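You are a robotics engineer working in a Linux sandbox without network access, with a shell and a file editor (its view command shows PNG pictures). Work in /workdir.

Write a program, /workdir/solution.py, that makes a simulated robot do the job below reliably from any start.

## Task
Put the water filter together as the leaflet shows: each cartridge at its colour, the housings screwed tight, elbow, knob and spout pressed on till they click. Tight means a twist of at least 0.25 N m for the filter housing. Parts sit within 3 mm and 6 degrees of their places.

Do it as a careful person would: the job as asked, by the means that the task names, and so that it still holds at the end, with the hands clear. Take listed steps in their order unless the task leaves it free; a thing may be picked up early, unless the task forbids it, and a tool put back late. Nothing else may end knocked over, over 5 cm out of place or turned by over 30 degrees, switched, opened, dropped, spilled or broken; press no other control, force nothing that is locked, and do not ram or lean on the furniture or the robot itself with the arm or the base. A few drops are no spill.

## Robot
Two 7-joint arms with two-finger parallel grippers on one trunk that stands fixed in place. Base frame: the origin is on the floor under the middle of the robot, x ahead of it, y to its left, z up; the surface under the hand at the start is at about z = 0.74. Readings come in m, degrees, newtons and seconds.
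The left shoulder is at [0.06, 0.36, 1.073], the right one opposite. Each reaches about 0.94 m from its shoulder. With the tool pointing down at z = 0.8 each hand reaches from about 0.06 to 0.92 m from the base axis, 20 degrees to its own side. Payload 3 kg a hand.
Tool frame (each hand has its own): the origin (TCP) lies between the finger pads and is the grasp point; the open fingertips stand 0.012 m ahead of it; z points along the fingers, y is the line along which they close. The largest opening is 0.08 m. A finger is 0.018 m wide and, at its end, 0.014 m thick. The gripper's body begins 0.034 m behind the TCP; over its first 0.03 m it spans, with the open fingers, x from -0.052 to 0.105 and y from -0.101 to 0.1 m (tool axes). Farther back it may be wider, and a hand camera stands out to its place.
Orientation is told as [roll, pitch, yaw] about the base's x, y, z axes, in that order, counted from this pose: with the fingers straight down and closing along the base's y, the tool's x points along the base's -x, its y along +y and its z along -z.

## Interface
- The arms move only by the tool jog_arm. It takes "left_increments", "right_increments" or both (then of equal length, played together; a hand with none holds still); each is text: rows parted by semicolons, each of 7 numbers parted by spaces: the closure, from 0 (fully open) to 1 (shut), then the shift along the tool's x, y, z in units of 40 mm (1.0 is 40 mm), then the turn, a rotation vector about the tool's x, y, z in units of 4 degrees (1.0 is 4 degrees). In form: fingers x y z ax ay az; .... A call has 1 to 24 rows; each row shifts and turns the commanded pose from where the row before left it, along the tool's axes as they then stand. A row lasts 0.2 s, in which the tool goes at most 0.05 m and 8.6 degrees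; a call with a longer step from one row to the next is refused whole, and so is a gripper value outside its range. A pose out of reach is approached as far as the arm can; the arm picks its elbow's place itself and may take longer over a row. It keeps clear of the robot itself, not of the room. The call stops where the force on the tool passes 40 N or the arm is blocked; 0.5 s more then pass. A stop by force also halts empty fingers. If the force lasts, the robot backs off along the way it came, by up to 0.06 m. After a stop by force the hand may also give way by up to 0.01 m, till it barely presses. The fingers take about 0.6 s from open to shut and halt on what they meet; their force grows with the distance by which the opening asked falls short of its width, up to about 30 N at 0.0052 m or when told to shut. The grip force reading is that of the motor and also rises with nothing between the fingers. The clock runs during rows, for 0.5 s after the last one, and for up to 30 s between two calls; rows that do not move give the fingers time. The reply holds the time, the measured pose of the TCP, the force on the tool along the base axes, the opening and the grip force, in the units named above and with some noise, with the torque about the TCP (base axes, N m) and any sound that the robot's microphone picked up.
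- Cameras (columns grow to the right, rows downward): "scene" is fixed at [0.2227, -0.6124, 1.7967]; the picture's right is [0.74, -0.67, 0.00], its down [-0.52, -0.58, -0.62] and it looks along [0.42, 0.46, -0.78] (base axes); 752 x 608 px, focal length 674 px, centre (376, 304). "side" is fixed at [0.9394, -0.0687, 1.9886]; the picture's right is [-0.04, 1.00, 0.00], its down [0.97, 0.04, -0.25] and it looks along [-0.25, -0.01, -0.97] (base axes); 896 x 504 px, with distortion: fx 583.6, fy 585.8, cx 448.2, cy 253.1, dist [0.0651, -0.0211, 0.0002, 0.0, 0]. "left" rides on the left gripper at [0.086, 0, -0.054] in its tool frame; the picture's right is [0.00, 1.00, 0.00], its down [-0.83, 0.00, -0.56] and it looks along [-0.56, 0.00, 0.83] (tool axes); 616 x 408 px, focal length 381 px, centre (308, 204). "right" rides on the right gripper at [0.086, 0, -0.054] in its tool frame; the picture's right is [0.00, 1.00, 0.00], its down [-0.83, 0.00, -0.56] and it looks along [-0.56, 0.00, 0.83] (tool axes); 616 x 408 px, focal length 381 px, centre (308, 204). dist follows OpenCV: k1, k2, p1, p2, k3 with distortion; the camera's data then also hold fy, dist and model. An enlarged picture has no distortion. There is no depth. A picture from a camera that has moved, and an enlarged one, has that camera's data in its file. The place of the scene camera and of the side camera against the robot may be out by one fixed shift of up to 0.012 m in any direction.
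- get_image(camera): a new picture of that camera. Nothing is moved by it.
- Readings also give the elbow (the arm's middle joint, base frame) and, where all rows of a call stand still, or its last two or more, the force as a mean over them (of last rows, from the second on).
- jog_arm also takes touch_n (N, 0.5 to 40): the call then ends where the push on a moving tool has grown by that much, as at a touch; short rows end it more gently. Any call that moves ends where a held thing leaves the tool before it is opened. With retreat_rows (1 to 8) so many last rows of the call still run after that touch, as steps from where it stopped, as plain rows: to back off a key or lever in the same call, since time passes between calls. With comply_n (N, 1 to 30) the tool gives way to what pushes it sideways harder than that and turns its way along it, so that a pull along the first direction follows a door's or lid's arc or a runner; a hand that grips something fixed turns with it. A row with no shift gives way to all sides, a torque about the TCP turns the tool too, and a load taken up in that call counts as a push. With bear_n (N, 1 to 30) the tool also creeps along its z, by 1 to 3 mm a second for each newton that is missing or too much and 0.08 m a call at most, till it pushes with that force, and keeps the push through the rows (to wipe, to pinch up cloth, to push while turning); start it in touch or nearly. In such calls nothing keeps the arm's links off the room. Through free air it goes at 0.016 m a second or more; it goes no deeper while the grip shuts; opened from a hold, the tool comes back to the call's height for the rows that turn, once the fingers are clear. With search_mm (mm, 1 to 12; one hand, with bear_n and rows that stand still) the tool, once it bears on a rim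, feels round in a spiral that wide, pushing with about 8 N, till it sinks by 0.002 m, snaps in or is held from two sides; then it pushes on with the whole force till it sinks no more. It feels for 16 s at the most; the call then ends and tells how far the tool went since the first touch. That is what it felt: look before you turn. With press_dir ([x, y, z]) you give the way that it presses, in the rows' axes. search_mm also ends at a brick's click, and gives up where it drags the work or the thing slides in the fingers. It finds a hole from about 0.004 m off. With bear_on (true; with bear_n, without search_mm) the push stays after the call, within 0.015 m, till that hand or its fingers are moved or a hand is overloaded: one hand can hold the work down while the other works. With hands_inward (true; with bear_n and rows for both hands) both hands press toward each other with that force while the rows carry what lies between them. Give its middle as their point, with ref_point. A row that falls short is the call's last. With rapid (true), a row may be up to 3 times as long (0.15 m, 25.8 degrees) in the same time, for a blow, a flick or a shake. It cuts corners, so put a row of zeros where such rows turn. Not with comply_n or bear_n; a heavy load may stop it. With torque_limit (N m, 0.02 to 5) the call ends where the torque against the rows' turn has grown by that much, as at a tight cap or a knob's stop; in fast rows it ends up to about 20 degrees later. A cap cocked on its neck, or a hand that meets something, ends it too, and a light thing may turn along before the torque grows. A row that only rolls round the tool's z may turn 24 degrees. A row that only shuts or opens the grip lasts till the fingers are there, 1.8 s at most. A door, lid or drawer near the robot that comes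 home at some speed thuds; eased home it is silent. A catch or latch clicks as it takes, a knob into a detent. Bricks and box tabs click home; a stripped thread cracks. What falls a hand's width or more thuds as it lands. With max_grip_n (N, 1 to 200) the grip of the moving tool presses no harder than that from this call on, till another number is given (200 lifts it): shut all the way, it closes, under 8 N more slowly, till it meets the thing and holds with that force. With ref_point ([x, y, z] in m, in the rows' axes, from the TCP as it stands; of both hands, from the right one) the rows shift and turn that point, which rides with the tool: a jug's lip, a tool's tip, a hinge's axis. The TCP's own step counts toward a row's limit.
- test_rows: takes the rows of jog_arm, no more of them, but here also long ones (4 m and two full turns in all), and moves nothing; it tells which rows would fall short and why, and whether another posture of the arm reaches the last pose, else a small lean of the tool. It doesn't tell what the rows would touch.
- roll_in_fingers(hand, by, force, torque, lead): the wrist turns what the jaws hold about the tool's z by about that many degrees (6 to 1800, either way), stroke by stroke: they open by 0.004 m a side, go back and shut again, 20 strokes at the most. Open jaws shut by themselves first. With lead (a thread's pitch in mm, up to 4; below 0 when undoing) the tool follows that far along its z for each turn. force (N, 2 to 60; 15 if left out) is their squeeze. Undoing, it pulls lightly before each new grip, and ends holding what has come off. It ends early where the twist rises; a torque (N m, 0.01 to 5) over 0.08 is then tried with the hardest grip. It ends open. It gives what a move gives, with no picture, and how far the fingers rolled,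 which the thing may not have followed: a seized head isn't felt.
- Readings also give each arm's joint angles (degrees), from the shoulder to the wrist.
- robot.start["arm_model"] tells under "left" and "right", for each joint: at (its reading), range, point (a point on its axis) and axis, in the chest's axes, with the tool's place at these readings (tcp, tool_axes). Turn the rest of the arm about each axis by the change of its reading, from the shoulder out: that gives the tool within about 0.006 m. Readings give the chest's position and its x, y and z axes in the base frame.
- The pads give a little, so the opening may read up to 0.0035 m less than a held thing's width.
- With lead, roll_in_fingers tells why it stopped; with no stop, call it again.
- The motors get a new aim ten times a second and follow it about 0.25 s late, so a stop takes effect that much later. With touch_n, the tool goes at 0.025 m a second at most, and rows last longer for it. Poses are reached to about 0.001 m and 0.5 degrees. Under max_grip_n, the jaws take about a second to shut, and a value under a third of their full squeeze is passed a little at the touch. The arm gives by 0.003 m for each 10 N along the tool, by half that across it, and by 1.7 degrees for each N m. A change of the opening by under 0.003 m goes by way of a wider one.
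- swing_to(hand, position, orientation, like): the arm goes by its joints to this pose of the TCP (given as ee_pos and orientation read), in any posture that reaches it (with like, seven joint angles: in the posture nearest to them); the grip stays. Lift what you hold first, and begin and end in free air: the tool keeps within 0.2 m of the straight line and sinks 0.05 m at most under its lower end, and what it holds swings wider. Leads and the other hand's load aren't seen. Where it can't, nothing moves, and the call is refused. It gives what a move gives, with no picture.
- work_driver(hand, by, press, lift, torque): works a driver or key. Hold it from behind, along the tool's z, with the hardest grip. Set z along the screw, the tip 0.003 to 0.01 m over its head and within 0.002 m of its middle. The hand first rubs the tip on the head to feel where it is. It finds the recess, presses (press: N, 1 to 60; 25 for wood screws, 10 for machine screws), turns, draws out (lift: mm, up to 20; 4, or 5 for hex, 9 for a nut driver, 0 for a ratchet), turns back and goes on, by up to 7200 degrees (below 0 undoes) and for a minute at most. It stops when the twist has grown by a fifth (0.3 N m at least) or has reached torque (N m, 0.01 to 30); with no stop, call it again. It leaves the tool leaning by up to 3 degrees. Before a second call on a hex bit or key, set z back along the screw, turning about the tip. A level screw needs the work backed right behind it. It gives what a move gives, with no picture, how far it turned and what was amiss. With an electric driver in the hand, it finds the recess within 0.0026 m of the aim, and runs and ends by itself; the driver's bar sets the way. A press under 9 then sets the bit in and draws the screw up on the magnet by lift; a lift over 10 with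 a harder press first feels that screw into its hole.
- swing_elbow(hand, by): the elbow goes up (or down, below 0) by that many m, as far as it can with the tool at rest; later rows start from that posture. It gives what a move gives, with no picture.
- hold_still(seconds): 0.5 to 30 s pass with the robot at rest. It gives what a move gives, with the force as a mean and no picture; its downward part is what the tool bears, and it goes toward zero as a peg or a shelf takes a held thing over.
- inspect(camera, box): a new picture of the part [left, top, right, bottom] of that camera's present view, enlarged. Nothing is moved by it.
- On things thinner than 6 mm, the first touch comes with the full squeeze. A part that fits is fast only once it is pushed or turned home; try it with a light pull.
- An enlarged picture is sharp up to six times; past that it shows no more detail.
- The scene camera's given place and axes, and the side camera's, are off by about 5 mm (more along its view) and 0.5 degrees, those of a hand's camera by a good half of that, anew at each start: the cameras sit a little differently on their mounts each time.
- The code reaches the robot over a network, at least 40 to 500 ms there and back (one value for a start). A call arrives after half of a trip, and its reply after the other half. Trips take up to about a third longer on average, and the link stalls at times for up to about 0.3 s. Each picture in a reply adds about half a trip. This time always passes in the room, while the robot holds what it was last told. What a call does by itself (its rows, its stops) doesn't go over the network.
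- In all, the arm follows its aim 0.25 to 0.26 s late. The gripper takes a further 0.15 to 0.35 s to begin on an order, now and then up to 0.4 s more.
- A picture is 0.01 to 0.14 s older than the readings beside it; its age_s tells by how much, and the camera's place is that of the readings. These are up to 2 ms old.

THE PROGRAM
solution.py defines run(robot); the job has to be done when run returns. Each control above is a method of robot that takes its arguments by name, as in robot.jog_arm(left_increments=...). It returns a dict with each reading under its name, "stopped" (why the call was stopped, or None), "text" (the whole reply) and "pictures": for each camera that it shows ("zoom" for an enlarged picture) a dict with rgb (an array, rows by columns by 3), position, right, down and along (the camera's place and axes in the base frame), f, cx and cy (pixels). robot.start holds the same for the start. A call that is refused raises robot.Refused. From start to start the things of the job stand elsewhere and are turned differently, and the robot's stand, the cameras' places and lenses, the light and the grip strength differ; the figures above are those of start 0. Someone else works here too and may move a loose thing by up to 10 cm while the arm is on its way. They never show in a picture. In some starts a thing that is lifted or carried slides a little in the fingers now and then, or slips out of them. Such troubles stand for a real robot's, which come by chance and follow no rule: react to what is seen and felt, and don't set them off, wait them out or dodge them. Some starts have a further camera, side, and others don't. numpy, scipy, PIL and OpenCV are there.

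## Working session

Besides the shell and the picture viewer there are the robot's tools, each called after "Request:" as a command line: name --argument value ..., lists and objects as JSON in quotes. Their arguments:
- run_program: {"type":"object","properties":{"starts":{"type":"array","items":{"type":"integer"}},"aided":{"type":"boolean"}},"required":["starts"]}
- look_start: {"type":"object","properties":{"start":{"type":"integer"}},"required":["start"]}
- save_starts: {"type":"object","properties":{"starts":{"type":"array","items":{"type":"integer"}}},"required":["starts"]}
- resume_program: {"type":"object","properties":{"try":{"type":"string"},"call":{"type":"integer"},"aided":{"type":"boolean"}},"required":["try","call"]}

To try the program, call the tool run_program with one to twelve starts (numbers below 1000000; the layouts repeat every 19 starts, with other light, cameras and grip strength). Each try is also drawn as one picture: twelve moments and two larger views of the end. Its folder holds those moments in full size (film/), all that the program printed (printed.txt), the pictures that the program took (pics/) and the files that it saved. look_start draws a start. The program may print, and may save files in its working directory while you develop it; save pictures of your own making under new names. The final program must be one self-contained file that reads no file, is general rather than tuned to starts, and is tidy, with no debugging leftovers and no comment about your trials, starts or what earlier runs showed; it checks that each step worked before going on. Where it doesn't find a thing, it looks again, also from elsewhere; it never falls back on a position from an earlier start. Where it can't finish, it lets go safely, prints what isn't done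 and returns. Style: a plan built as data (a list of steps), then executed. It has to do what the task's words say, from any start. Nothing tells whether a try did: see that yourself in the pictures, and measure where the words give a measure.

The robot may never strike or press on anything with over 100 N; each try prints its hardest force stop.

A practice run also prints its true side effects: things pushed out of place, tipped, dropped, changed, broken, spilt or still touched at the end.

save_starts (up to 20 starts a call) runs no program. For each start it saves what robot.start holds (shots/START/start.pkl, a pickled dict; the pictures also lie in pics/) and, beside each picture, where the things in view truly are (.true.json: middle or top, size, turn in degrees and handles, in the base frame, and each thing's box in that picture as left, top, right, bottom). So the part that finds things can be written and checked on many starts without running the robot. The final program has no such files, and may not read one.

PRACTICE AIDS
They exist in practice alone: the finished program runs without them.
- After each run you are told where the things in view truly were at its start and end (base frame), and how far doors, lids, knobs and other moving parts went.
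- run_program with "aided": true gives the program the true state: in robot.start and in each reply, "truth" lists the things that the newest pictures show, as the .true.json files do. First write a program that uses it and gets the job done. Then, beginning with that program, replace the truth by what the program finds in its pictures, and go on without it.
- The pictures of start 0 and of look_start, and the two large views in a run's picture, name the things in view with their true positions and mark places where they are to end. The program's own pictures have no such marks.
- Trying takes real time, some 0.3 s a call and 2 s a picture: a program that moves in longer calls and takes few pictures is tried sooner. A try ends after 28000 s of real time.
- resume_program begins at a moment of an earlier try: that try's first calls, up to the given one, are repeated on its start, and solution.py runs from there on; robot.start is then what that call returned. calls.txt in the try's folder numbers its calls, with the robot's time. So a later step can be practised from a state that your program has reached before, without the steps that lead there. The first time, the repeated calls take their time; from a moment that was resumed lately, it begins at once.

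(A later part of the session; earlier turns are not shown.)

```bash
cd /workdir; ls; ls src dev data runs; wc -l src/*.py dev/*.py; cat src/10_geometry.py src/20_shapes.py
```

```text
data
dev
ex.py
exlib.py
mont.py
pics
runs
shots
solution.py
src
start0
tr.py
view
data:
0.pkl
1.pkl
10.pkl
11.pkl
12.pkl
13.pkl
14.pkl
15.pkl
16.pkl
17.pkl
18.pkl
2.pkl
3.pkl
4.pkl
5.pkl
6.pkl
7.pkl
8.pkl
9.pkl
cal.pkl
found0.pkl
found1.pkl
found10.pkl
found11.pkl
found12.pkl
found13.pkl
found14.pkl
found15.pkl
found16.pkl
found17.pkl
found18.pkl
found2.pkl
found3.pkl
found4.pkl
found5.pkl
found6.pkl
found7.pkl
found8.pkl
found9.pkl
scene0.pkl
scene1.pkl
scene10.pkl
scene11.pkl
scene12.pkl
scene13.pkl
scene14.pkl
scene15.pkl
scene16.pkl
scene17.pkl
scene18.pkl
scene2.pkl
scene3.pkl
scene4.pkl
scene5.pkl
scene6.pkl
scene7.pkl
scene8.pkl
scene9.pkl

dev:
base.pkl
cal.pkl
lib.py
meas.py
meas2.py
meas3.py
meas4.py
mkdata.py
t_base.py
t_parts.py
t_plan.py
t_scene.py
t_show.py
t_show2.py
t_show3.py

runs:
002_start0
003_start8
004_start12
005_start11
006_start11
007_start0
007_start1
007_start7
008_start10
008_start2
008_start3
008_start4
008_start5
008_start6
008_start8
008_start9
009_start11
009_start12
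009_start13
009_start14
009_start15
009_start16
009_start17
009_start18

src:
10_geometry.py
20_shapes.py
30_arm.py
40_vision.py
50_plan.py
60_scene.py
70_planner.py
  199 src/10_geometry.py
  253 src/20_shapes.py
  187 src/30_arm.py
  258 src/40_vision.py
   36 src/50_plan.py
  109 src/60_scene.py
  240 src/70_planner.py
   34 dev/lib.py
  106 dev/meas.py
    8 dev/meas2.py
   34 dev/meas3.py
   19 dev/meas4.py
   10 dev/mkdata.py
   15 dev/t_base.py
   32 dev/t_parts.py
   17 dev/t_plan.py
   16 dev/t_scene.py
   14 dev/t_show.py
   19 dev/t_show2.py
   10 dev/t_show3.py
 1616 total
"""Puts the water filter together as its leaflet shows.

Everything is found with the two hand cameras, by fitting the outlines of the parts' known shapes.
PLAN lists the leaflet's steps.  Each step is repeated until the part is seen (and, where the task
asks for it, felt) to be home: find it, choose a hand and a grasp, carry it, fit it, check it.
A part that cannot go home in one move is first stood upright on a free spot.

Poses are 4 x 4 matrices in the robot's base frame, in metres; shapes are written in millimetres.
"""
from dataclasses import dataclass
from functools import cache, cached_property

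import cv2
import numpy as np
from scipy.linalg import block_diag
from scipy.spatial.transform import Rotation

MM = 1e-3
TABLE = 0.74
X, Y, Z = np.eye(3)
POINTING_DOWN = np.diag([-1.0, 1.0, -1.0, 1.0])


class Trouble(Exception):
    """A move or a check went wrong; the step may be tried again."""


# ---------------------------------------------------------------------------------------- geometry

def norm(v):
    return np.linalg.norm(v, axis=-1)


def unit(v):
    v = np.asarray(v, float)
    return v / (norm(v)[..., None] + 1e-12)


def dot(a, b):
    return np.einsum("...i,...i->...", a, b)


def frame(position=(0, 0, 0), axes=np.eye(3)):
    position, axes = np.asarray(position, float), np.asarray(axes, float)
    pose = np.zeros(np.broadcast_shapes(position.shape[:-1], axes.shape[:-2]) + (4, 4))
    pose[..., :3, :3], pose[..., :3, 3], pose[..., 3, 3] = axes, position, 1
    return pose


def spin(vector):
    """The turn by a rotation vector in radians."""
    vector = np.asarray(vector, float)
    axes = Rotation.from_rotvec(vector.reshape(-1, 3)).as_matrix()
    return frame(axes=axes.reshape(vector.shape + (3,)))


def turn(axis, degrees):
    return spin(np.radians(np.asarray(degrees, float))[..., None] * axis)


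def turn_vector(pose):
    axes = pose[..., :3, :3]
    return Rotation.from_matrix(axes.reshape(-1, 3, 3)).as_rotvec().reshape(axes.shape[:-1])


def inverse(pose):
    axes = np.swapaxes(pose[..., :3, :3], -1, -2)
    return frame(-(axes @ pose[..., :3, 3:])[..., 0], axes)


def origin(pose):
    return pose[..., :3, 3]


def rotated(pose, vectors):
    return np.asarray(vectors, float) @ np.swapaxes(pose[..., :3, :3], -1, -2)


def placed(pose, points):
    points = np.asarray(points, float)
    return rotated(pose, points) + (origin(pose)[..., None, :] if points.ndim > 1 else origin(pose))


def moved(pose, by):
    return frame(by) @ pose


def about(point, rotation):
    return frame(point) @ rotation @ frame(-np.asarray(point))


def blend(a, b, share):
    share = np.asarray(share, float)[..., None]
    axes = (spin(share * turn_vector(b @ inverse(a))) @ a)[..., :3, :3]
    return frame(origin(a) + share * (origin(b) - origin(a)), axes)


def angle(a, b):
    return np.degrees(np.arccos(np.clip(dot(unit(a), unit(b)), -1, 1)))


def wrapped(degrees):
    return (degrees + 180) % 360 - 180


def heading(pose):
    return np.degrees(np.arctan2(pose[..., 1, 0] - pose[..., 0, 1], pose[..., 0, 0] + pose[..., 1, 1]))


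def tilt(pose):
    return angle(pose[..., :3, 2], Z)


def grid(*ranges):
    return np.stack(np.meshgrid(*ranges, indexing="ij"), -1).reshape(-1, len(ranges))


class Solids:
    """Rods (end, end, radius) and boxes (pose, half sizes)."""

    def __init__(self, rods=(), boxes=()):
        self.rods, self.boxes = list(rods), list(boxes)

    def __add__(self, other):
        return Solids(self.rods + other.rods, self.boxes + other.boxes)

    def at(self, pose):
        return Solids([(placed(pose, a), placed(pose, b), r) for a, b, r in self.rods],
                      [(pose @ box, half) for box, half in self.boxes])

    def distance(self, points, horizon=0.1):
        """Signed distance from each point to the nearest solid, up to the horizon."""
        flat = np.ascontiguousarray(points.reshape(-1, 3).T, np.float32)
        nearest = np.full(flat.shape[1], horizon, np.float32)
        if not flat.size:
            return nearest.reshape(points.shape[:-1])
        low, high = flat.min(1) - horizon, flat.max(1) + horizon
        for a, b, radius in self.rods:
            if (np.minimum(a, b) - radius > high).any() or (np.maximum(a, b) + radius < low).any():
                continue
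            offset = flat - np.float32((a + b) / 2)[:, None]
            along = np.float32(unit(b - a)) @ offset
            side = np.sqrt(np.maximum(np.einsum("ij,ij->j", offset, offset) - along ** 2, 0)) - np.float32(radius)
            end = np.abs(along) - np.float32(norm(b - a) / 2)
            outside = np.sqrt(np.maximum(side, 0) ** 2 + np.maximum(end, 0) ** 2)
            np.minimum(nearest, outside + np.minimum(np.maximum(side, end), 0), out=nearest)
        for box, half in self.boxes:
            span = np.abs(box[:3, :3]) @ half
            if (origin(box) - span > high).any() or (origin(box) + span < low).any():
                continue
            over = np.abs(np.float32(box[:3, :3].T) @ (flat - np.float32(origin(box))[:, None]))
            over -= np.float32(half)[:, None]
            inside = np.minimum(over.max(0), 0)
            np.maximum(over, 0, out=over)
            np.minimum(nearest, np.sqrt(np.einsum("ij,ij->j", over, over)) + inside, out=nearest)
        return nearest.reshape(points.shape[:-1])

    @cached_property
    def bounds(self):
        """A ball around each rod: centres and radii."""
        ends = np.array([rod[:2] for rod in self.rods]).reshape(-1, 2, 3)
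        return ends.mean(1), np.hypot(norm(ends[:, 1] - ends[:, 0]) / 2, [rod[2] for rod in self.rods])

    def hide(self, points, eye, grow=-0.4 * MM):
        """Which of the points lie behind a solid, seen from the eye."""
        rays, hidden = eye - points, np.zeros(len(points), bool)
        centres, radii = self.bounds
        sights = unit(rays)
        offsets = eye - centres
        misses = dot(offsets, offsets) - (np.maximum(sights @ offsets.T, 0) ** 2).max(0, initial=0)
        for index in np.flatnonzero(misses < radii ** 2):
            a, b, radius = self.rods[index]
            axis, offset = unit(b - a), points - a
            height, rise = offset @ axis, rays @ axis + 1e-12
            across = dot(rays, rays) - rise ** 2 + 1e-12
            mixed = dot(offset, rays) - height * rise
            root = mixed ** 2 - across * (dot(offset, offset) - height ** 2 - (radius + grow) ** 2)
            width = np.sqrt(np.maximum(root, 0))
            ends = (-grow - height) / rise, (norm(b - a) + grow - height) / rise
            enter = np.maximum((-mixed - width) / across, np.minimum(*ends))
            leave = np.minimum((-mixed + width) / across, np.maximum(*ends))
            hidden |= (root > 0) & (np.maximum(enter, 0) < np.minimum(leave, 1))
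        for box, half in self.boxes:
            offset, step = (points - origin(box)) @ box[:3, :3], rays @ box[:3, :3] + 1e-12
            faces = (-half - grow - offset) / step, (half + grow - offset) / step
            enter, leave = np.minimum(*faces).max(-1), np.maximum(*faces).min(-1)
            hidden |= np.maximum(enter, 0) < np.minimum(leave, 1)
        return hidden


def block(xs, ys, zs, pose=np.eye(4)):
    """A box between the given bounds in millimetres."""
    bounds = np.array([xs, ys, zs], float) * MM
    return pose @ frame(bounds.mean(1)), np.abs(bounds[:, 1] - bounds[:, 0]) / 2


def upright_rod(x, y, bottom, top, radius):
    return np.array([x, y, bottom]) * MM, np.array([x, y, top]) * MM, radius * MM



# ------------------------------------------------------------------------------------------ shapes

LEANS = np.array([-90, -75, -60, -45, -30, -20, -10, 0, 10, 20, 30, 45, 60, 75, 90])
AZIMUTHS = np.arange(0, 360, 10)


@dataclass(frozen=True)
class Pinch:
    """Where the pads meet a part (mm): height on its axis, width, how near the fingertips, how far aside."""
    height: float
    width: float
    depth: float
    cost: float = 0
    aside: float = 0
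    azimuths: tuple = tuple(AZIMUTHS)

    def grasps(self):
        """The tool's poses in the part's frame, for every lean and azimuth."""
        leaning = frame([0, self.aside * MM, self.height * MM]) @ turn(Y, -LEANS) @ POINTING_DOWN
        return turn(Z, AZIMUTHS) @ (leaning @ frame([0, 0, -self.depth * MM]))[:, None]


class Shape:
    """A rigid thing: its sampled edges, coloured spots and solids, how it may rest and be pinched.

    Twins are turns that leave it looking nearly the same.
    """

    def __init__(self, name, spacing=3.5):
        self.name, self.spacing = name, spacing
        self.edges = np.zeros((0, 7))
        self.spots, self.colours = np.zeros((0, 3)), []
        self.solids, self.opaque = Solids(), Solids()
        self.rests = []
        self.twins = [np.eye(4)]
        self.pinches = []

    def add_edges(self, points, tangents, radius=0):
        rows = np.column_stack([points * MM, unit(tangents + 0 * points), np.full(len(points), radius * MM)])
        self.edges = np.vstack([self.edges, rows])

    def line(self, a, b, radius=0, density=1):
        a, b = np.array([a, b], float)
        count = max(round(density * norm(b - a) / self.spacing), 2)
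        self.add_edges(a + (b - a) * (np.arange(count)[:, None] + 0.5) / count, b - a, radius)

    def polygon(self, *corners):
        for a, b in zip(corners, corners[1:] + corners[:1]):
            self.line(a, b)

    def circle(self, centre, radius, axis=Z):
        count = int(np.clip(2 * np.pi * radius / self.spacing, 12, 36))
        spokes = rotated(turn(axis, np.arange(count) * 360 / count), Y)
        self.add_edges(centre + radius * spokes, np.cross(axis, spokes))

    def tube(self, a, b, radius, clear=False):
        for side in radius, -radius:
            self.line(a, b, side, density=0.4 if clear else 1)
        for solids in [self.solids] + [self.opaque] * (not clear):
            solids.rods.append((np.array(a) * MM, np.array(b) * MM, radius * MM))

    def drum(self, bottom, top, radius, x=0, y=0):
        self.tube((x, y, bottom), (x, y, top), radius)
        self.circle((x, y, bottom), radius)
        self.circle((x, y, top), radius)

    def paint(self, colour, *points):
        self.spots = np.vstack([self.spots, np.array(points) * MM])
        self.colours += [colour] * len(points)

    def may_rest(self, headings=(0,), lean=0, roll=0, floor=4):
        attitude = turn(Y, lean) @ turn(Z, roll)
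        lowest = min([min(a[2], b[2]) - r * norm(unit(b - a)[:2]) for a, b, r in self.solids.at(attitude).rods
                      if not self.solids.boxes], default=0)
        middle = rotated(attitude, self.middle)
        attitude = moved(attitude, [-middle[0], -middle[1], TABLE + floor * MM - lowest])
        self.rests.append(turn(Z, headings) @ attitude)

    @cached_property
    def middle(self):
        return (self.edges[:, :3].min(0) + self.edges[:, :3].max(0)) / 2

    @cached_property
    def skin(self):
        """A cloud of points on the surface."""
        points = np.vstack([self.outline(np.eye(4), 10 * side)[0] for side in (X, Y)])
        return np.pad(points[np.unique(np.round(points / 0.007), axis=0, return_index=True)[1]], [(0, 0), (0, 1)])

    @property
    def upside_down(self):
        return about(self.middle, turn(X, 180))

    def outline(self, pose, eye):
        """Points and tangents of the edges and silhouettes, as seen from the eye."""
        points, tangents = placed(pose, self.edges[:, :3]), rotated(pose, self.edges[:, 3:6])
        radii = self.edges[:, 6:]
        sight = eye - points
        sight -= tangents * dot(sight, tangents)[:, None]
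        sine = np.minimum(np.abs(radii) / (norm(sight)[:, None] + 1e-9), 1)
        sight = unit(sight)
        points = points + radii * np.sqrt(1 - sine ** 2) * np.cross(tangents, sight) + np.abs(radii) * sine * sight
        return points, tangents


def all_round(step):
    return np.arange(0, 360, step)


BOARD, PEDESTAL, DECK = 8, 18, 34
NECKS = {"white": (28, 85), "black": (28, 0), "blue": (28, -85)}
PORT, STEM, POST = (-40, 100), (-40, 0), (-40, -100)


def base_shape():
    shape = Shape("base")
    shape.solids.boxes.append(block((-67.5, 67.5), (-135, 135), (0, DECK)))
    for colour, (x, y) in NECKS.items():
        shape.polygon((-15.5, y - 15, DECK), (-4.5, y - 15, DECK), (-4.5, y + 15, DECK), (-15.5, y + 15, DECK))
        shape.paint(colour, (-10, y - 8, DECK), (-10, y + 8, DECK))
        shape.tube((x, y, DECK), (x, y, 53), 22.75)
        for height, radius in (53, 22.45), (53, 19.15), (52, 4.5):
            shape.circle((x, y, height), radius)
    shape.drum(DECK, 49, 11, *PORT)
    shape.circle((*PORT, 49), 7.4)
    shape.drum(DECK, 37.5, 9, *STEM)
    for place, bottom, top, radius in (STEM, 37.5, 54, 4), (POST, DECK, 56, 6):
        shape.tube((*place, bottom), (*place, top), radius)
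        shape.circle((*place, top - 0.5), radius - 0.5)
    shape.may_rest(np.arange(-30, 31, 3), floor=0)
    return shape


def board_shape(*fixtures):
    shape = Shape("board", spacing=12)
    shape.solids = Solids([upright_rod(x, y, BOARD, top, radius) for x, y, top, radius in fixtures],
                          [block((-150, 150), (-122.5, 122.5), (0, BOARD))])
    shape.polygon(*[(150 * x, 122.5 * y, BOARD) for x, y in ((-1, -1), (1, -1), (1, 1), (-1, 1))])
    shape.paint("wood", *grid([-135, 0, 135], [-110, 0, 110], [BOARD]))
    shape.may_rest(np.arange(-30, 31, 2), floor=0)
    return shape


def leaflet_shape():
    """The leaflet on its stand, from the middle of its lower edge; the wall is right behind it."""
    shape = Shape("leaflet", spacing=12)
    shape.solids.boxes += [block((0, 300), (-211, 211), (-5, 0), turn(Y, -60.3)),
                           block((150, 190), (-211, 211), (0, 262))]
    shape.solids.rods.append((np.array([3, -208, 4]) * MM, np.array([3, 208, 4]) * MM, 8 * MM))
    shape.polygon((0, -210, 3), (148, -210, 262), (148, 210, 262), (0, 210, 3))
    shape.paint("white", *grid([12], [-195, 0, 195], [24]))
    return shape


def ring_shape():
    shape = Shape("ring")
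    shape.drum(0, 4.7, 28)
    shape.circle((0, 0, 4.7), 23.4)
    shape.paint("red", *rotated(turn(Z, all_round(45)), [25.7, 0, 3]))
    for floor in 4, PEDESTAL, DECK:
        shape.may_rest(floor=floor)
    shape.pinches = [Pinch(2.4, 56, 7), Pinch(2.4, 56, 10.7, cost=0.8)]
    return shape


def cartridge_shape(colour):
    shape = Shape(f"{colour} cartridge")
    shape.drum(0, 7, 17.8)
    shape.tube((0, 0, 7), (0, 0, 88), 17.15)
    shape.drum(88, 95, 17.8)
    shape.circle((0, 0, 0), 6.3)
    shape.circle((0, 0, 95), 6.3)
    shape.paint(colour, *grid([-8, 8], [-8, 8], [9, 47, 86]))
    shape.may_rest()
    shape.may_rest(np.arange(0, 180, 9), lean=90)
    shape.may_rest(all_round(12), lean=60)
    shape.pinches = [Pinch(77, 34.5, 2), Pinch(55, 34.5, 3, cost=0.5)]
    return shape


def housing_shape():
    shape = Shape("housing")
    shape.drum(0, 16, 28)
    shape.tube((0, 0, 16), (0, 0, 88), 27.3, clear=True)
    shape.drum(88, 107.5, 27.7)
    shape.circle((0, 0, 0), 23)
    shape.circle((0, 0, 16), 23)
    shape.paint("white", *grid([-14, 14], [-14, 14], [98]), (0, 0, 104), *rotated(turn(Z, all_round(90)), [25, 0, 8]))
    shape.may_rest()
    shape.may_rest(all_round(9), lean=90, floor=2)
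    shape.twins.append(shape.upside_down)
    shape.pinches = [Pinch(98, 55.4, 2), Pinch(72, 54.6, 3, cost=0.5)]
    return shape


def strainer_shape():
    shape = Shape("strainer", spacing=2.5)
    shape.drum(0, 28, 6.5)
    shape.paint("brass", (0, 0, 6), (0, 0, 13), (0, 0, 20), (0, 0, 26))
    shape.may_rest()
    shape.may_rest(np.arange(0, 180, 20), lean=90)
    shape.pinches = [Pinch(23, 13, 7)]
    return shape


def elbow_shape():
    shape = Shape("elbow", spacing=3)
    shape.drum(0, 40.5, 15)
    for solids in shape.solids, shape.opaque:
        solids.rods.append(upright_rod(0, 0, 40.5, 43, 12.5))
    shape.tube((14, 0, 35.5), (27, 0, 35.5), 7)
    shape.tube((27, 0, 35.5), (31, 0, 35.5), 7.5)
    shape.circle((27, 0, 35.5), 7.5, X)
    shape.circle((31, 0, 35.5), 7.5, X)
    shape.paint("white", (0, 0, 12), (0, 0, 25), (0, 0, 38), (18, 0, 35.5))
    shape.paint("blue", (29.5, -3, 35.5), (29.5, 3, 35.5))
    shape.may_rest(all_round(15))
    for roll in -70, 70, 180:
        shape.may_rest(all_round(15), lean=90, roll=roll, floor=0)
    shape.twins = list(turn(Z, all_round(30)))
    shape.pinches = [Pinch(28, 30, 3), Pinch(14, 30, 5, cost=0.4),
                     Pinch(35.5, 46, 4, cost=0.6, aside=8, azimuths=(270,)),
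                     Pinch(35.5, 46, 4, cost=0.6, aside=-8, azimuths=(90,))]
    return shape


def knob_shape():
    shape = Shape("knob", spacing=3)
    shape.drum(0, 23.5, 14.8)
    shape.paint("black", *grid([-7, 7], [-7, 7], [7, 18]))
    shape.may_rest()
    shape.may_rest(all_round(45), lean=30, floor=0)
    shape.may_rest(np.arange(0, 180, 30), lean=90)
    shape.pinches = [Pinch(15, 30, 4)]
    return shape


def spout_shape():
    shape = Shape("spout", spacing=4)
    shape.drum(0, 30, 13)
    bend = [(23 - 23 * np.cos(a), 0, 118 + 23 * np.sin(a)) for a in np.radians([0, 30, 60, 90])]
    path = [(0, 0, 34), *bend, *[(57 - x, 0, z) for x, _, z in bend[::-1]], (57, 0, 107)]
    for a, b in zip(path, path[1:]):
        shape.tube(a, b, 4.85)
    shape.circle(path[-1], 4.85)
    shape.paint("shiny", (0, 0, 8), (0, 0, 22), (0, 0, 55), (0, 0, 85), *path[1::2])
    shape.may_rest(all_round(12), floor=8)
    for roll in -90, 90:
        shape.may_rest(all_round(6), lean=92, roll=roll)
    shape.pinches = [Pinch(18, 26, 4, cost=0.3), Pinch(55, 9.7, 8), Pinch(85, 9.7, 8, cost=0.3),
                     Pinch(119, 9.7, 6, cost=0.8, azimuths=(0, 180))]
    return shape
```

```bash
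cd /workdir; cat src/30_arm.py src/40_vision.py
```

```text
# -------------------------------------------------------------------------------------------- arms

FULL_OPENING = 0.08
FINGERTIP = 0.012
CAMERA_MOUNT = frame([0.086, 0, -0.054], np.array([[0, 1, 0], [-0.8272, 0, -0.5619], [-0.5619, 0, 0.8272]]).T)


def balls(radius, xs, ys, zs):
    centres = grid(xs, ys, zs)
    return np.column_stack([centres, np.full(len(centres), radius)]) * MM


FINGER = np.vstack([balls(3, [-6, 0, 6], [3, 11], [9]), balls(5, [-4.5, 4.5], [5, 9.5], [2.5, -5]),
                    balls(8, [-3, 3], [14], [-14]), balls(8, [-3, 3], [18], [-24])])
PALM = np.vstack([balls(17, [-3, 3], np.linspace(-85, 85, 13), [-51]),
                  balls(30, [0], np.linspace(-78, 78, 7), [-82]),
                  balls(32, [0], [-80, -45, 45, 75], [-118]),
                  balls(8, [-46, -34], [-10, 0, 10], [-46]), balls(9, [-45], [-9, 9], [-58, -70, -80]),
                  balls(20, [93], [0], [-64]), balls(11, [72], [0], [-76]), balls(11, [55], [0], [-86]),
                  balls(12, [40], [0], [-94]), balls(52, [0], [0], [-140, -175]), balls(62, [0], [0], [-225])])


def finger_balls(opening):
    one = FINGER + [0, opening / 2, 0, 0]
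    return np.vstack([one, one * [1, -1, 1, 1]])


def gaps(solids, poses, cloud):
    """The least gap between the solids and a cloud of balls, for each of the cloud's poses."""
    return (solids.distance(placed(poses, cloud[:, :3])) - cloud[:, 3]).min(-1)


def lean_and_roll(tool):
    """Splits the tool's attitude into a roll about the vertical (degrees) and a lean after it."""
    attitude = tool @ POINTING_DOWN
    roll = heading(attitude)
    return turn_vector(attitude @ turn(Z, -roll)), roll


class Linkage:
    """Forward and inverse kinematics of one arm."""

    def __init__(self, model, chest):
        self.known = np.radians(model["at"])
        self.limits = np.radians(model["range"])
        self.points, self.axes = np.array(model["point"]) + chest, unit(model["axis"])
        self.tool = frame(np.array(model["tcp"]) + chest, unit(model["tool_axes"]).T)
        self.shoulder = self.points[0]
        self.cross = np.array([np.cross(np.eye(3), axis) for axis in self.axes])
        self.limits += np.radians([[8, -8], [5, -5], [8, -8], [38, -8], [8, -8], [8, -8], [10, -10]])

    def forward(self, joints):
        """The tool's pose and the joints' points and axes."""
        change = (joints - self.known)[..., None, None]
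        turns = np.eye(3) + np.sin(change) * self.cross + (1 - np.cos(change)) * (self.cross @ self.cross)
        links = frame(self.points - (turns @ self.points[..., None])[..., 0], turns)
        pose, points, axes = frame(np.zeros(joints.shape[:-1] + (3,))), [], []
        for i in range(7):
            pose = pose @ links[..., i, :, :]
            points.append(placed(pose, self.points[i]))
            axes.append(rotated(pose, self.axes[i]))
        return pose @ self.tool, np.stack(points, -2), np.stack(axes, -2)

    def natural(self, tools):
        """A plain, elbow-up posture near each pose."""
        wrist = placed(tools, [0, 0, -0.2]) - self.shoulder
        bearing = np.degrees(np.arctan2(wrist[:, 1], wrist[:, 0]))
        joints = np.tile([0.0, 15, 0, 110, 0, 55, 0], (len(tools), 1))
        joints[:, 0] = bearing * self.axes[0, 2]
        last = (lean_and_roll(tools)[1] - bearing) * np.sign(self.axes[6] @ self.tool[:3, 2] * -1)
        middle = np.degrees(self.limits[6].mean())
        joints[:, 6] = middle + wrapped(last - middle)
        return np.radians(joints)

    def solve(self, tools, joints=None, rounds=30):
        """Joint angles for each pose, and which poses they reach."""
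        joints = self.natural(tools) if joints is None else joints.copy()
        for i in range(rounds + 1):
            pose, points, axes = self.forward(joints)
            error = np.hstack([origin(tools) - origin(pose), 0.3 * turn_vector(tools @ inverse(pose))])
            if i == rounds:
                return joints, norm(error) < 0.7 * MM
            jacobian = np.concatenate([np.cross(axes, origin(pose)[:, None] - points), 0.3 * axes], -1)
            jacobian *= np.where((joints <= self.limits[:, 0]) | (joints >= self.limits[:, 1]), 0.3, 1)[..., None]
            relax = -joints * [0, 0, 0.2, 0, 0, 0, 0] * (i < rounds - 12)
            error -= (relax[:, None] @ jacobian)[:, 0]
            normal = np.swapaxes(jacobian, 1, 2) @ jacobian + 3e-4 * np.eye(6)
            step = (jacobian @ np.linalg.solve(normal, error[..., None]))[..., 0] + relax
            step /= np.maximum(np.abs(step).max(1, keepdims=True) / 0.35, 1)
            joints = np.clip(joints + step, *self.limits.T)

    def forearm_gap(self, joints, solids):
        points = self.forward(joints)[1]
        shares = np.array([0, 0.2, 0.4, 0.7])[:, None]
        centres = points[:, None, 5] * (1 - shares) + points[:, None, 3] * shares
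        return (solids.distance(centres, 0.2) - [0.085, 0.09, 0.08, 0.07]).min(1)

    def strain(self, joints):
        """Grows for postures near a limit, a stretched elbow or a straight wrist."""
        degrees = np.degrees(joints)
        room = np.degrees(np.minimum(joints - self.limits[:, 0], self.limits[:, 1] - joints))
        return ((np.clip(1 - room / 18, 0, 1) ** 2).sum(1) + np.clip(1 - degrees[:, 5] / 25, 0, 1.5)
                + (degrees[:, 4] / 70) ** 2 + (degrees[:, 2] / 60) ** 2)


class Arm:
    """One arm: its readings, its commanded pose, and the calls that move it."""

    def __init__(self, robot, name, readings):
        self.robot, self.name, self.readings = robot, name, readings
        self.linkage = Linkage(robot.start["arm_model"][name], np.array(robot.start["chest position"]))
        self.side = np.sign(self.linkage.shoulder[1])
        self.aim = self.tool
        self.closure = 0.0
        self.lens = np.eye(4)
        self.home = frame(self.linkage.shoulder + [0.29, 0.04 * self.side, 0.05]) @ POINTING_DOWN

    def read(self, what):
        return np.array(self.readings[f"{self.name}_{what}"], float)

    @property
    def tool(self):
        axes = Rotation.from_euler("xyz", self.read("orientation"), degrees=True).as_matrix()
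        return frame(self.read("ee_pos"), axes) @ POINTING_DOWN

    @property
    def opening(self):
        return float(self.read("grip_width"))

    @property
    def joints(self):
        return np.radians(self.read("joint angles"))

    def rows(self, start, poses, closure=None):
        """The jog rows, as text, that lead from the start through the poses."""
        steps = inverse(np.array([start, *poses[:-1]])) @ np.array(poses)
        numbers = np.column_stack([np.full(len(steps), self.closure if closure is None else closure),
                                   origin(steps) / 0.04, np.degrees(turn_vector(steps)) / 4])
        return {f"{self.name}_increments": "; ".join(" ".join(f"{v:.5f}" for v in row) for row in numbers)}

    def play(self, poses, rest=0, **options):
        """Goes through the poses, one a row, and rests for some rows.  Returns the last reply."""
        poses = list(poses) + [poses[-1]] * rest
        for first in range(0, len(poses), 24):
            batch = poses[first:first + 24]
            reply = self.robot.jog_arm(**self.rows(self.aim, batch), **options)
            self.readings.update(reply)
            astray = norm(origin(self.tool) - origin(batch[-1])) > 0.012
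            if reply["stopped"] or astray or "bear_n" in options:
                self.aim = self.tool
                break
            self.aim = batch[-1]
        return reply

    def line(self, goal, stride=0.04, twist=8.0):
        """Evenly spaced poses from the commanded pose to the goal."""
        count = max(norm(origin(goal) - origin(self.aim)) / stride,
                    np.degrees(norm(turn_vector(goal @ inverse(self.aim)))) / twist, 1)
        count = int(np.ceil(count))
        return blend(self.aim, goal, np.arange(1, count + 1) / count)

    def go(self, goal, stride=0.04, rest=0, **options):
        return self.play(self.line(goal, stride), rest, **options)

    def grip(self, opening, **options):
        self.closure = float(np.clip(1 - opening / FULL_OPENING, 0, 1))
        return self.play([self.aim], **options)

    def course(self, goal, joints, height):
        """Poses that lead to the goal, crossing at the height or above and rolling as the wrist allows."""
        start = self.aim
        swept = lean_and_roll(self.linkage.forward(np.linspace(self.joints, joints, 24))[0])[1]
        (lean, roll), (goal_lean, goal_roll) = lean_and_roll(start), lean_and_roll(goal)
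        rolled = wrapped(np.diff(swept)).sum()
        rolled += wrapped(goal_roll - roll - rolled)
        a, b = origin(start).copy(), origin(goal).copy()
        a[2], b[2] = max(a[2], height), max(b[2], height)
        count = int(np.ceil(max(norm(b - a) / 0.047, np.hypot(rolled, np.degrees(norm(goal_lean - lean))) / 8.1, 1)))
        share = np.arange(1, count + 1)[:, None] / count
        across = (frame(a + share * (b - a)) @ spin(lean + share * (goal_lean - lean))
                  @ turn(Z, roll + share[:, 0] * rolled) @ POINTING_DOWN)
        rise, sink = a[2] - origin(start)[2], b[2] - origin(goal)[2]
        up = moved(start, np.linspace(0, rise, int(np.ceil(rise / 0.04)) + 1)[1:, None] * Z)
        down = moved(goal, np.linspace(sink, 0, int(np.ceil(sink / 0.035)) + 1)[1:, None] * Z)
        return np.concatenate([up, across, down])



# ------------------------------------------------------------------------------------------ vision

def ramp(value, low, high):
    return np.clip((value - low) / (high - low), 0, 1)


def likeness(colour, tone):
    """How well tones (log colour over the table's grey) match a colour, from 0 to 1."""
    red, green, blue = np.moveaxis(tone, -1, 0)
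    neutral = ramp(np.abs(red - blue), 0.45, 0.2)
    return {"red": lambda: ramp(red - green, 0.45, 0.75),
            "blue": lambda: ramp(blue - red, 0.25, 0.6),
            "wood": lambda: ramp(red - blue, 0.3, 0.55),
            "brass": lambda: ramp(green - blue, 0.65, 1.0),
            "black": lambda: neutral * ramp(green, -0.3, -0.65),
            "white": lambda: neutral * ramp(green, -0.25, 0.15),
            "shiny": lambda: ramp(green, -0.8, -0.4) * (0.5 + 0.5 * neutral)}[colour]()


class View:
    """One picture from a hand's camera, with the fingers that stand in it."""

    def __init__(self, picture, arm):
        self.arm, self.tool = arm, arm.tool
        axes = Rotation.from_matrix(np.array([picture[key] for key in ("right", "down", "along")]).T)
        self.mount = frame(picture["position"], axes.as_matrix())
        self.focus, self.centre = picture["f"], np.array([picture["cx"], picture["cy"]]) - 0.5
        self.rgb = cv2.GaussianBlur(np.asarray(picture["rgb"], np.float32), (0, 0), 0.7)
        self.size = np.array(self.rgb.shape[1::-1])
        pixels = self.rgb[::6, ::6].reshape(-1, 3) + 10
        self.grey = np.median(pixels[np.argsort(np.ptp(pixels, axis=1) / pixels.sum(1))[:len(pixels) // 2]], 0)
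        self.free = np.ones(self.rgb.shape[:2], np.uint8)
        cloud = finger_balls(arm.opening)
        cloud = np.vstack([cloud, cloud[cloud[:, 2] < -0.02] + [0, 0, -0.01, 0.003]])
        centres, local = self.project(placed(self.tool, cloud[:, :3]))
        for centre, radius in zip(centres, (cloud[:, 3] + 1.5 * MM) * self.focus * norm(local) / local[:, 2] ** 2):
            cv2.circle(self.free, tuple(np.int32(centre).tolist()), int(radius), 0, -1)

    @property
    def camera(self):
        return self.mount @ self.arm.lens

    def project(self, points):
        local = placed(inverse(self.camera), points)
        return local[..., :2] / np.maximum(local[..., 2:], 0.01) * self.focus + self.centre, local

    def shows(self, points, *screens):
        pixels, local = self.project(points)
        shown = (local[:, 2] > 0.03) & (pixels > 4).all(1) & (pixels < self.size - 5).all(1)
        shown[shown] = self.free[tuple(np.int32(pixels[shown]).T[::-1])] > 0
        for solids in screens:
            if shown.any():
                shown[shown] = ~solids.hide(points[shown], origin(self.camera))
        return shown

    def sample(self, pixels):
        maps = np.float32(pixels).reshape(len(pixels), -1, 2)
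        return cv2.remap(self.rgb, maps, None, cv2.INTER_LINEAR, borderMode=cv2.BORDER_REPLICATE).reshape(
            pixels.shape[:-1] + (3,))

    def tone(self, rgb):
        return np.log((rgb + 10) / self.grey)

    def edges_near(self, pixels, normals, reach):
        """For each pixel, the offset along its normal to the likeliest edge, and that edge's clarity."""
        stride = max(1.0, np.median(reach) / 5)
        steps = stride * np.arange(-int(2 * reach.max() / stride) - 3, int(2 * reach.max() / stride) + 4)
        sideways = normals[:, ::-1] * [1.5, -1.5] * stride
        line = pixels[:, None] + steps[:, None] * normals[:, None]
        left, middle, right = (self.sample(line + k * sideways[:, None]) for k in (-1, 0, 1))
        profile = (left + middle + right) / 3
        slope = norm(profile[:, 2:] - profile[:, :-2])
        strength = np.maximum(slope - 0.67 * norm(left - right)[:, 1:-1], 0) / (profile[:, 1:-1].mean(-1) + 40)
        clarity = strength ** 2 / (strength ** 2 + 0.06 ** 2)
        peaks = (slope[:, 1:-1] >= slope[:, :-2]) & (slope[:, 1:-1] > slope[:, 2:])
        merit = peaks * (clarity * strength ** 0.25)[:, 1:-1] * np.exp(-0.5 * (steps[2:-2] / reach[:, None]) ** 2)
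        rows, best = np.arange(len(pixels)), merit.argmax(1) + 1
        before, at, after = (slope[rows, best + k] for k in (-1, 0, 1))
        fraction = np.clip(0.5 * (before - after) / np.minimum(before - 2 * at + after, -1e-6), -1, 1)
        return steps[best + 1] + stride * fraction, clarity[rows, best] * (merit.max(1) > 0)

    def match(self, shape, pose, reach, screens):
        """Pairs the shape's visible outline with the picture's edges."""
        points, tangents = shape.outline(pose, origin(self.camera))
        shown = self.shows(points, shape.opaque.at(pose), screens)
        if shown.sum() < 4:
            return None
        pixels, local = self.project(points[shown])
        along = unit(self.project(points[shown] + 1e-4 * tangents[shown])[0] - pixels)
        normals, grain = along[:, ::-1] * [1, -1], local[:, 2] / self.focus
        offsets, clarity = self.edges_near(pixels, normals, np.maximum(reach / grain, 0.8))
        pull = np.column_stack([normals, -dot(normals, local[:, :2]) / local[:, 2]])
        return Match(shown, points[shown], local, pull, offsets * grain, clarity, grain)


@dataclass
class Match:
    shown: np.ndarray
    points: np.ndarray
    local: np.ndarray
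    pull: np.ndarray
    offsets: np.ndarray
    clarity: np.ndarray
    grain: np.ndarray


def fit(shape, pose, views, reaches, slack, screens, axes=np.eye(4), calibrate=()):
    """Moves the shape till its outline lies on the edges of the views.

    The reaches (mm) say how far edges are sought in each round.  The slack (mm, degrees; one value or
    one for each of the axes) says how far the pose may be out.  Arms in calibrate get their lens fitted too.
    """
    stiffness = block_diag(*[axes[:3, :3] / (np.ones(3) * value) ** 2 @ axes[:3, :3].T
                             for value in (np.multiply(slack[0], MM), np.radians(slack[1]))],
                           *[np.eye(3) / (4 * MM) ** 2, np.eye(3) / np.radians(0.6) ** 2] * len(calibrate))
    start = pose
    for reach in np.array(reaches) * MM:
        pivot, rows, offsets, weights, spreads = placed(pose, shape.middle), [], [], [], []
        for view in views:
            match = view.match(shape, pose, reach, screens)
            if match:
                pull = rotated(view.camera, match.pull)
                lens = -np.hstack([match.pull, np.cross(match.local, match.pull)])
                rows.append(np.hstack([pull, np.cross(match.points - pivot, pull)]
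                                      + [lens * (arm is view.arm) for arm in calibrate]))
                offsets.append(match.offsets)
                weights.append(match.clarity)
                spreads.append(np.hypot(0.35 * reach, 0.4 * match.grain))
        if not rows:
            break
        rows, offsets, weights, spreads = map(np.concatenate, (rows, offsets, weights, spreads))
        drift = np.concatenate([pivot - placed(start, shape.middle), turn_vector(pose @ inverse(start))]
                               + [np.r_[origin(arm.lens), turn_vector(arm.lens)] for arm in calibrate])
        step = np.zeros(len(drift))
        for width in 3, 2, 1.5, 1.5:
            trust = 0.2 * weights / spreads ** 2 / (1 + ((offsets - rows @ step) / (width * spreads)) ** 2) ** 2
            step = np.linalg.solve((rows.T * trust) @ rows + stiffness, rows.T @ (trust * offsets) - stiffness @ drift)
        pose = moved(about(pivot, spin(step[3:6])) @ pose, step[:3])
        for arm, change in zip(calibrate, step[6:].reshape(-1, 6)):
            arm.lens = arm.lens @ frame(change[:3]) @ spin(change[3:])
    return pose


def support(shape, pose, views, screens):
    """The share of the shape's outline that the views bear out; what other things hide counts against it."""
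    found, sought, exposed = np.zeros((3, len(shape.edges)))
    for view in views:
        exposed += view.shows(shape.outline(pose, origin(view.camera))[0], shape.opaque.at(pose))
        match = view.match(shape, pose, 0.8 * MM, screens)
        if match:
            tolerance = np.hypot(0.5 * MM, 0.7 * match.grain)
            found[match.shown] += match.clarity * np.exp(-0.5 * (match.offsets / tolerance) ** 2)
            sought[match.shown] += 1
    covered = np.minimum(sought, 2).sum() / (np.minimum(exposed, 2).sum() + 1)
    return found.sum() / (sought.sum() + 0.1 * len(shape.edges)) * min(1.2 * covered, 1)


def colouring(shape, pose, views, screens):
    """How far the shape's visible spots have their colours; each colour counts alike."""
    points, colours = placed(pose, shape.spots), np.array(shape.colours)
    shown = np.array([view.shows(points, screens) for view in views])
    tones = np.array([view.tone(view.sample(view.project(points)[0])) for view in views])
    return np.mean([likeness(colour, tones[shown & (colours == colour)]).sum()
                    / (0.5 + (shown & (colours == colour)).sum()) for colour in set(shape.colours)])


def merit(shape, pose, views, screens):
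    return support(shape, pose, views, screens) * np.sqrt(colouring(shape, pose, views, screens))


WIDE, NEAR, FINE = (7, 5, 3, 2, 1.5, 1, 1), (3, 2, 1.4, 1, 0.7, 0.5), (1.2, 0.8, 0.5, 0.4)


def ranked(shape, guesses, views, screens, slack=(8, 12), reaches=WIDE):
    """The guesses, fitted, as (merit, pose), the best first."""
    found = []
    for guess in guesses:
        useful = [view for view in views if view.shows(placed(guess, shape.edges[::4, :3])).any()]
        if useful:
            pose = fit(shape, guess, useful, reaches, slack, screens)
            found.append((merit(shape, pose, useful, screens), pose))
    return sorted(found, key=lambda pair: -pair[0])


class Chart:
    """The views laid over each other on level planes, to scan the table for a shape."""

    CELL, LAYER, MARGIN = 4 * MM, 6 * MM, 52
    CORNER, CELLS = np.array([0.28, -0.76]), np.array([184, 390])

    def __init__(self, views):
        self.views, self.layers = views, {}

    def layer(self, level, colour=None):
        """At one height: the likeness to a colour, or else the edges as vectors of doubled angle."""
        if (level, colour) not in self.layers:
            fine = self.CORNER + (grid(*map(np.arange, 2 * self.CELLS)) - 0.5) * self.CELL / 2
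            total, weights = 0, 0.15
            for view in self.views:
                plane = frame([*fine[0], TABLE + level * self.LAYER])
                local = (inverse(view.camera) @ plane)[:3, [1, 0, 3]] * [self.CELL / 2, self.CELL / 2, 1]
                warp = np.vstack([local[:2] * view.focus + view.centre[:, None] * local[2], local[2]])
                rgb, free = (cv2.warpPerspective(image, warp, tuple(2 * self.CELLS[::-1]), flags=cv2.WARP_INVERSE_MAP | 1)
                             for image in (view.rgb, view.free))
                eye = np.float32(origin(view.camera) - origin(plane))
                xs, ys = (np.arange(n, dtype=np.float32) * np.float32(self.CELL) for n in self.CELLS)
                steepness = eye[2] ** 2 / (eye[2] ** 2 + (xs[:, None] - eye[0]) ** 2 + (ys - eye[1]) ** 2)
                weight = cv2.erode(free, np.ones((5, 5)))[::2, ::2] * steepness ** 2
                if colour:
                    value = likeness(colour, view.tone(self.halved(rgb)))[None]
                else:
                    dx, dy = (cv2.Sobel(rgb, -1, *order, scale=0.25) for order in ((0, 1), (1, 0)))
                    xx, yy, xy, light = (cv2.transform(image, np.ones((1, 3))) for image in (dx * dx, dy * dy, dx * dy, rgb))
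                    scale = xx + yy + (0.1 * (light / 3 + 40)) ** 2
                    value = np.array([self.halved(cv2.GaussianBlur(part / scale, (0, 0), 0.9)) for part in (xx - yy, 2 * xy)])
                total, weights = total + weight * value, weights + weight
            self.layers[level, colour] = np.pad(np.float32(total / weights), [(0, 0)] + [(self.MARGIN,) * 2] * 2)
        return self.layers[level, colour]

    @staticmethod
    def halved(image):
        return cv2.resize(image, None, fx=0.5, fy=0.5, interpolation=cv2.INTER_AREA)

    def under(self, point, colour=None):
        i, j = np.int32(np.round(point[:2] / self.CELL)) + self.MARGIN
        return self.layer(round((point[2] - TABLE) / self.LAYER), colour)[:, i:i + self.CELLS[0], j:j + self.CELLS[1]]

    def rating(self, shape, rest):
        """For every cell, how well the shape matches when it rests there."""
        zenith = 50 * Z
        points, tangents = shape.outline(rest, zenith)
        chosen = np.flatnonzero((np.abs(tangents[:, 2]) < 0.55) & ~shape.opaque.at(rest).hide(points, zenith))
        chosen = chosen[np.unique(np.linspace(0, len(chosen) - 1, 60).astype(int))]
        edges = np.zeros(self.CELLS, np.float32)
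        for point, (x, y) in zip(points[chosen], unit(tangents[chosen, :2])):
            for part, factor in zip(self.under(point), (y * y - x * x, -2 * x * y)):
                cv2.scaleAdd(part, factor / len(chosen), edges, edges)
        colours = [self.under(point, colour)[0] for point, colour in zip(placed(rest, shape.spots), shape.colours)]
        return edges * (0.15 + np.mean(colours, 0))

    def candidates(self, shape, taken, count):
        """For each way of resting, the likeliest poses that keep out of the solids that are taken."""
        cells = np.pad(self.CORNER + grid(*map(np.arange, self.CELLS)) * self.CELL, [(0, 0), (0, 1)])
        for rests in shape.rests:
            found, marks = [], []
            vacant = taken.distance(cells + placed(rests[0], shape.middle) + 3 * MM * Z, 0.01).reshape(self.CELLS) > 0
            for rest in rests:
                rating = self.rating(shape, rest) * vacant
                peaks = np.flatnonzero((rating == cv2.dilate(rating, np.ones((7, 7)))) & (rating > 0))
                found += [(rating.flat[k], moved(rest, cells[k])) for k in peaks[np.argsort(-rating.flat[peaks])[:count]]]
            for _, pose in sorted(found, key=lambda pair: -pair[0]):
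                mark = placed(pose, shape.spots)
                if len(marks) < count and all(norm(mark - other).max() > 0.015 for other in marks) \
                        and taken.distance(mark).min() > -6 * MM:
                    marks.append(mark)
                    yield pose
```

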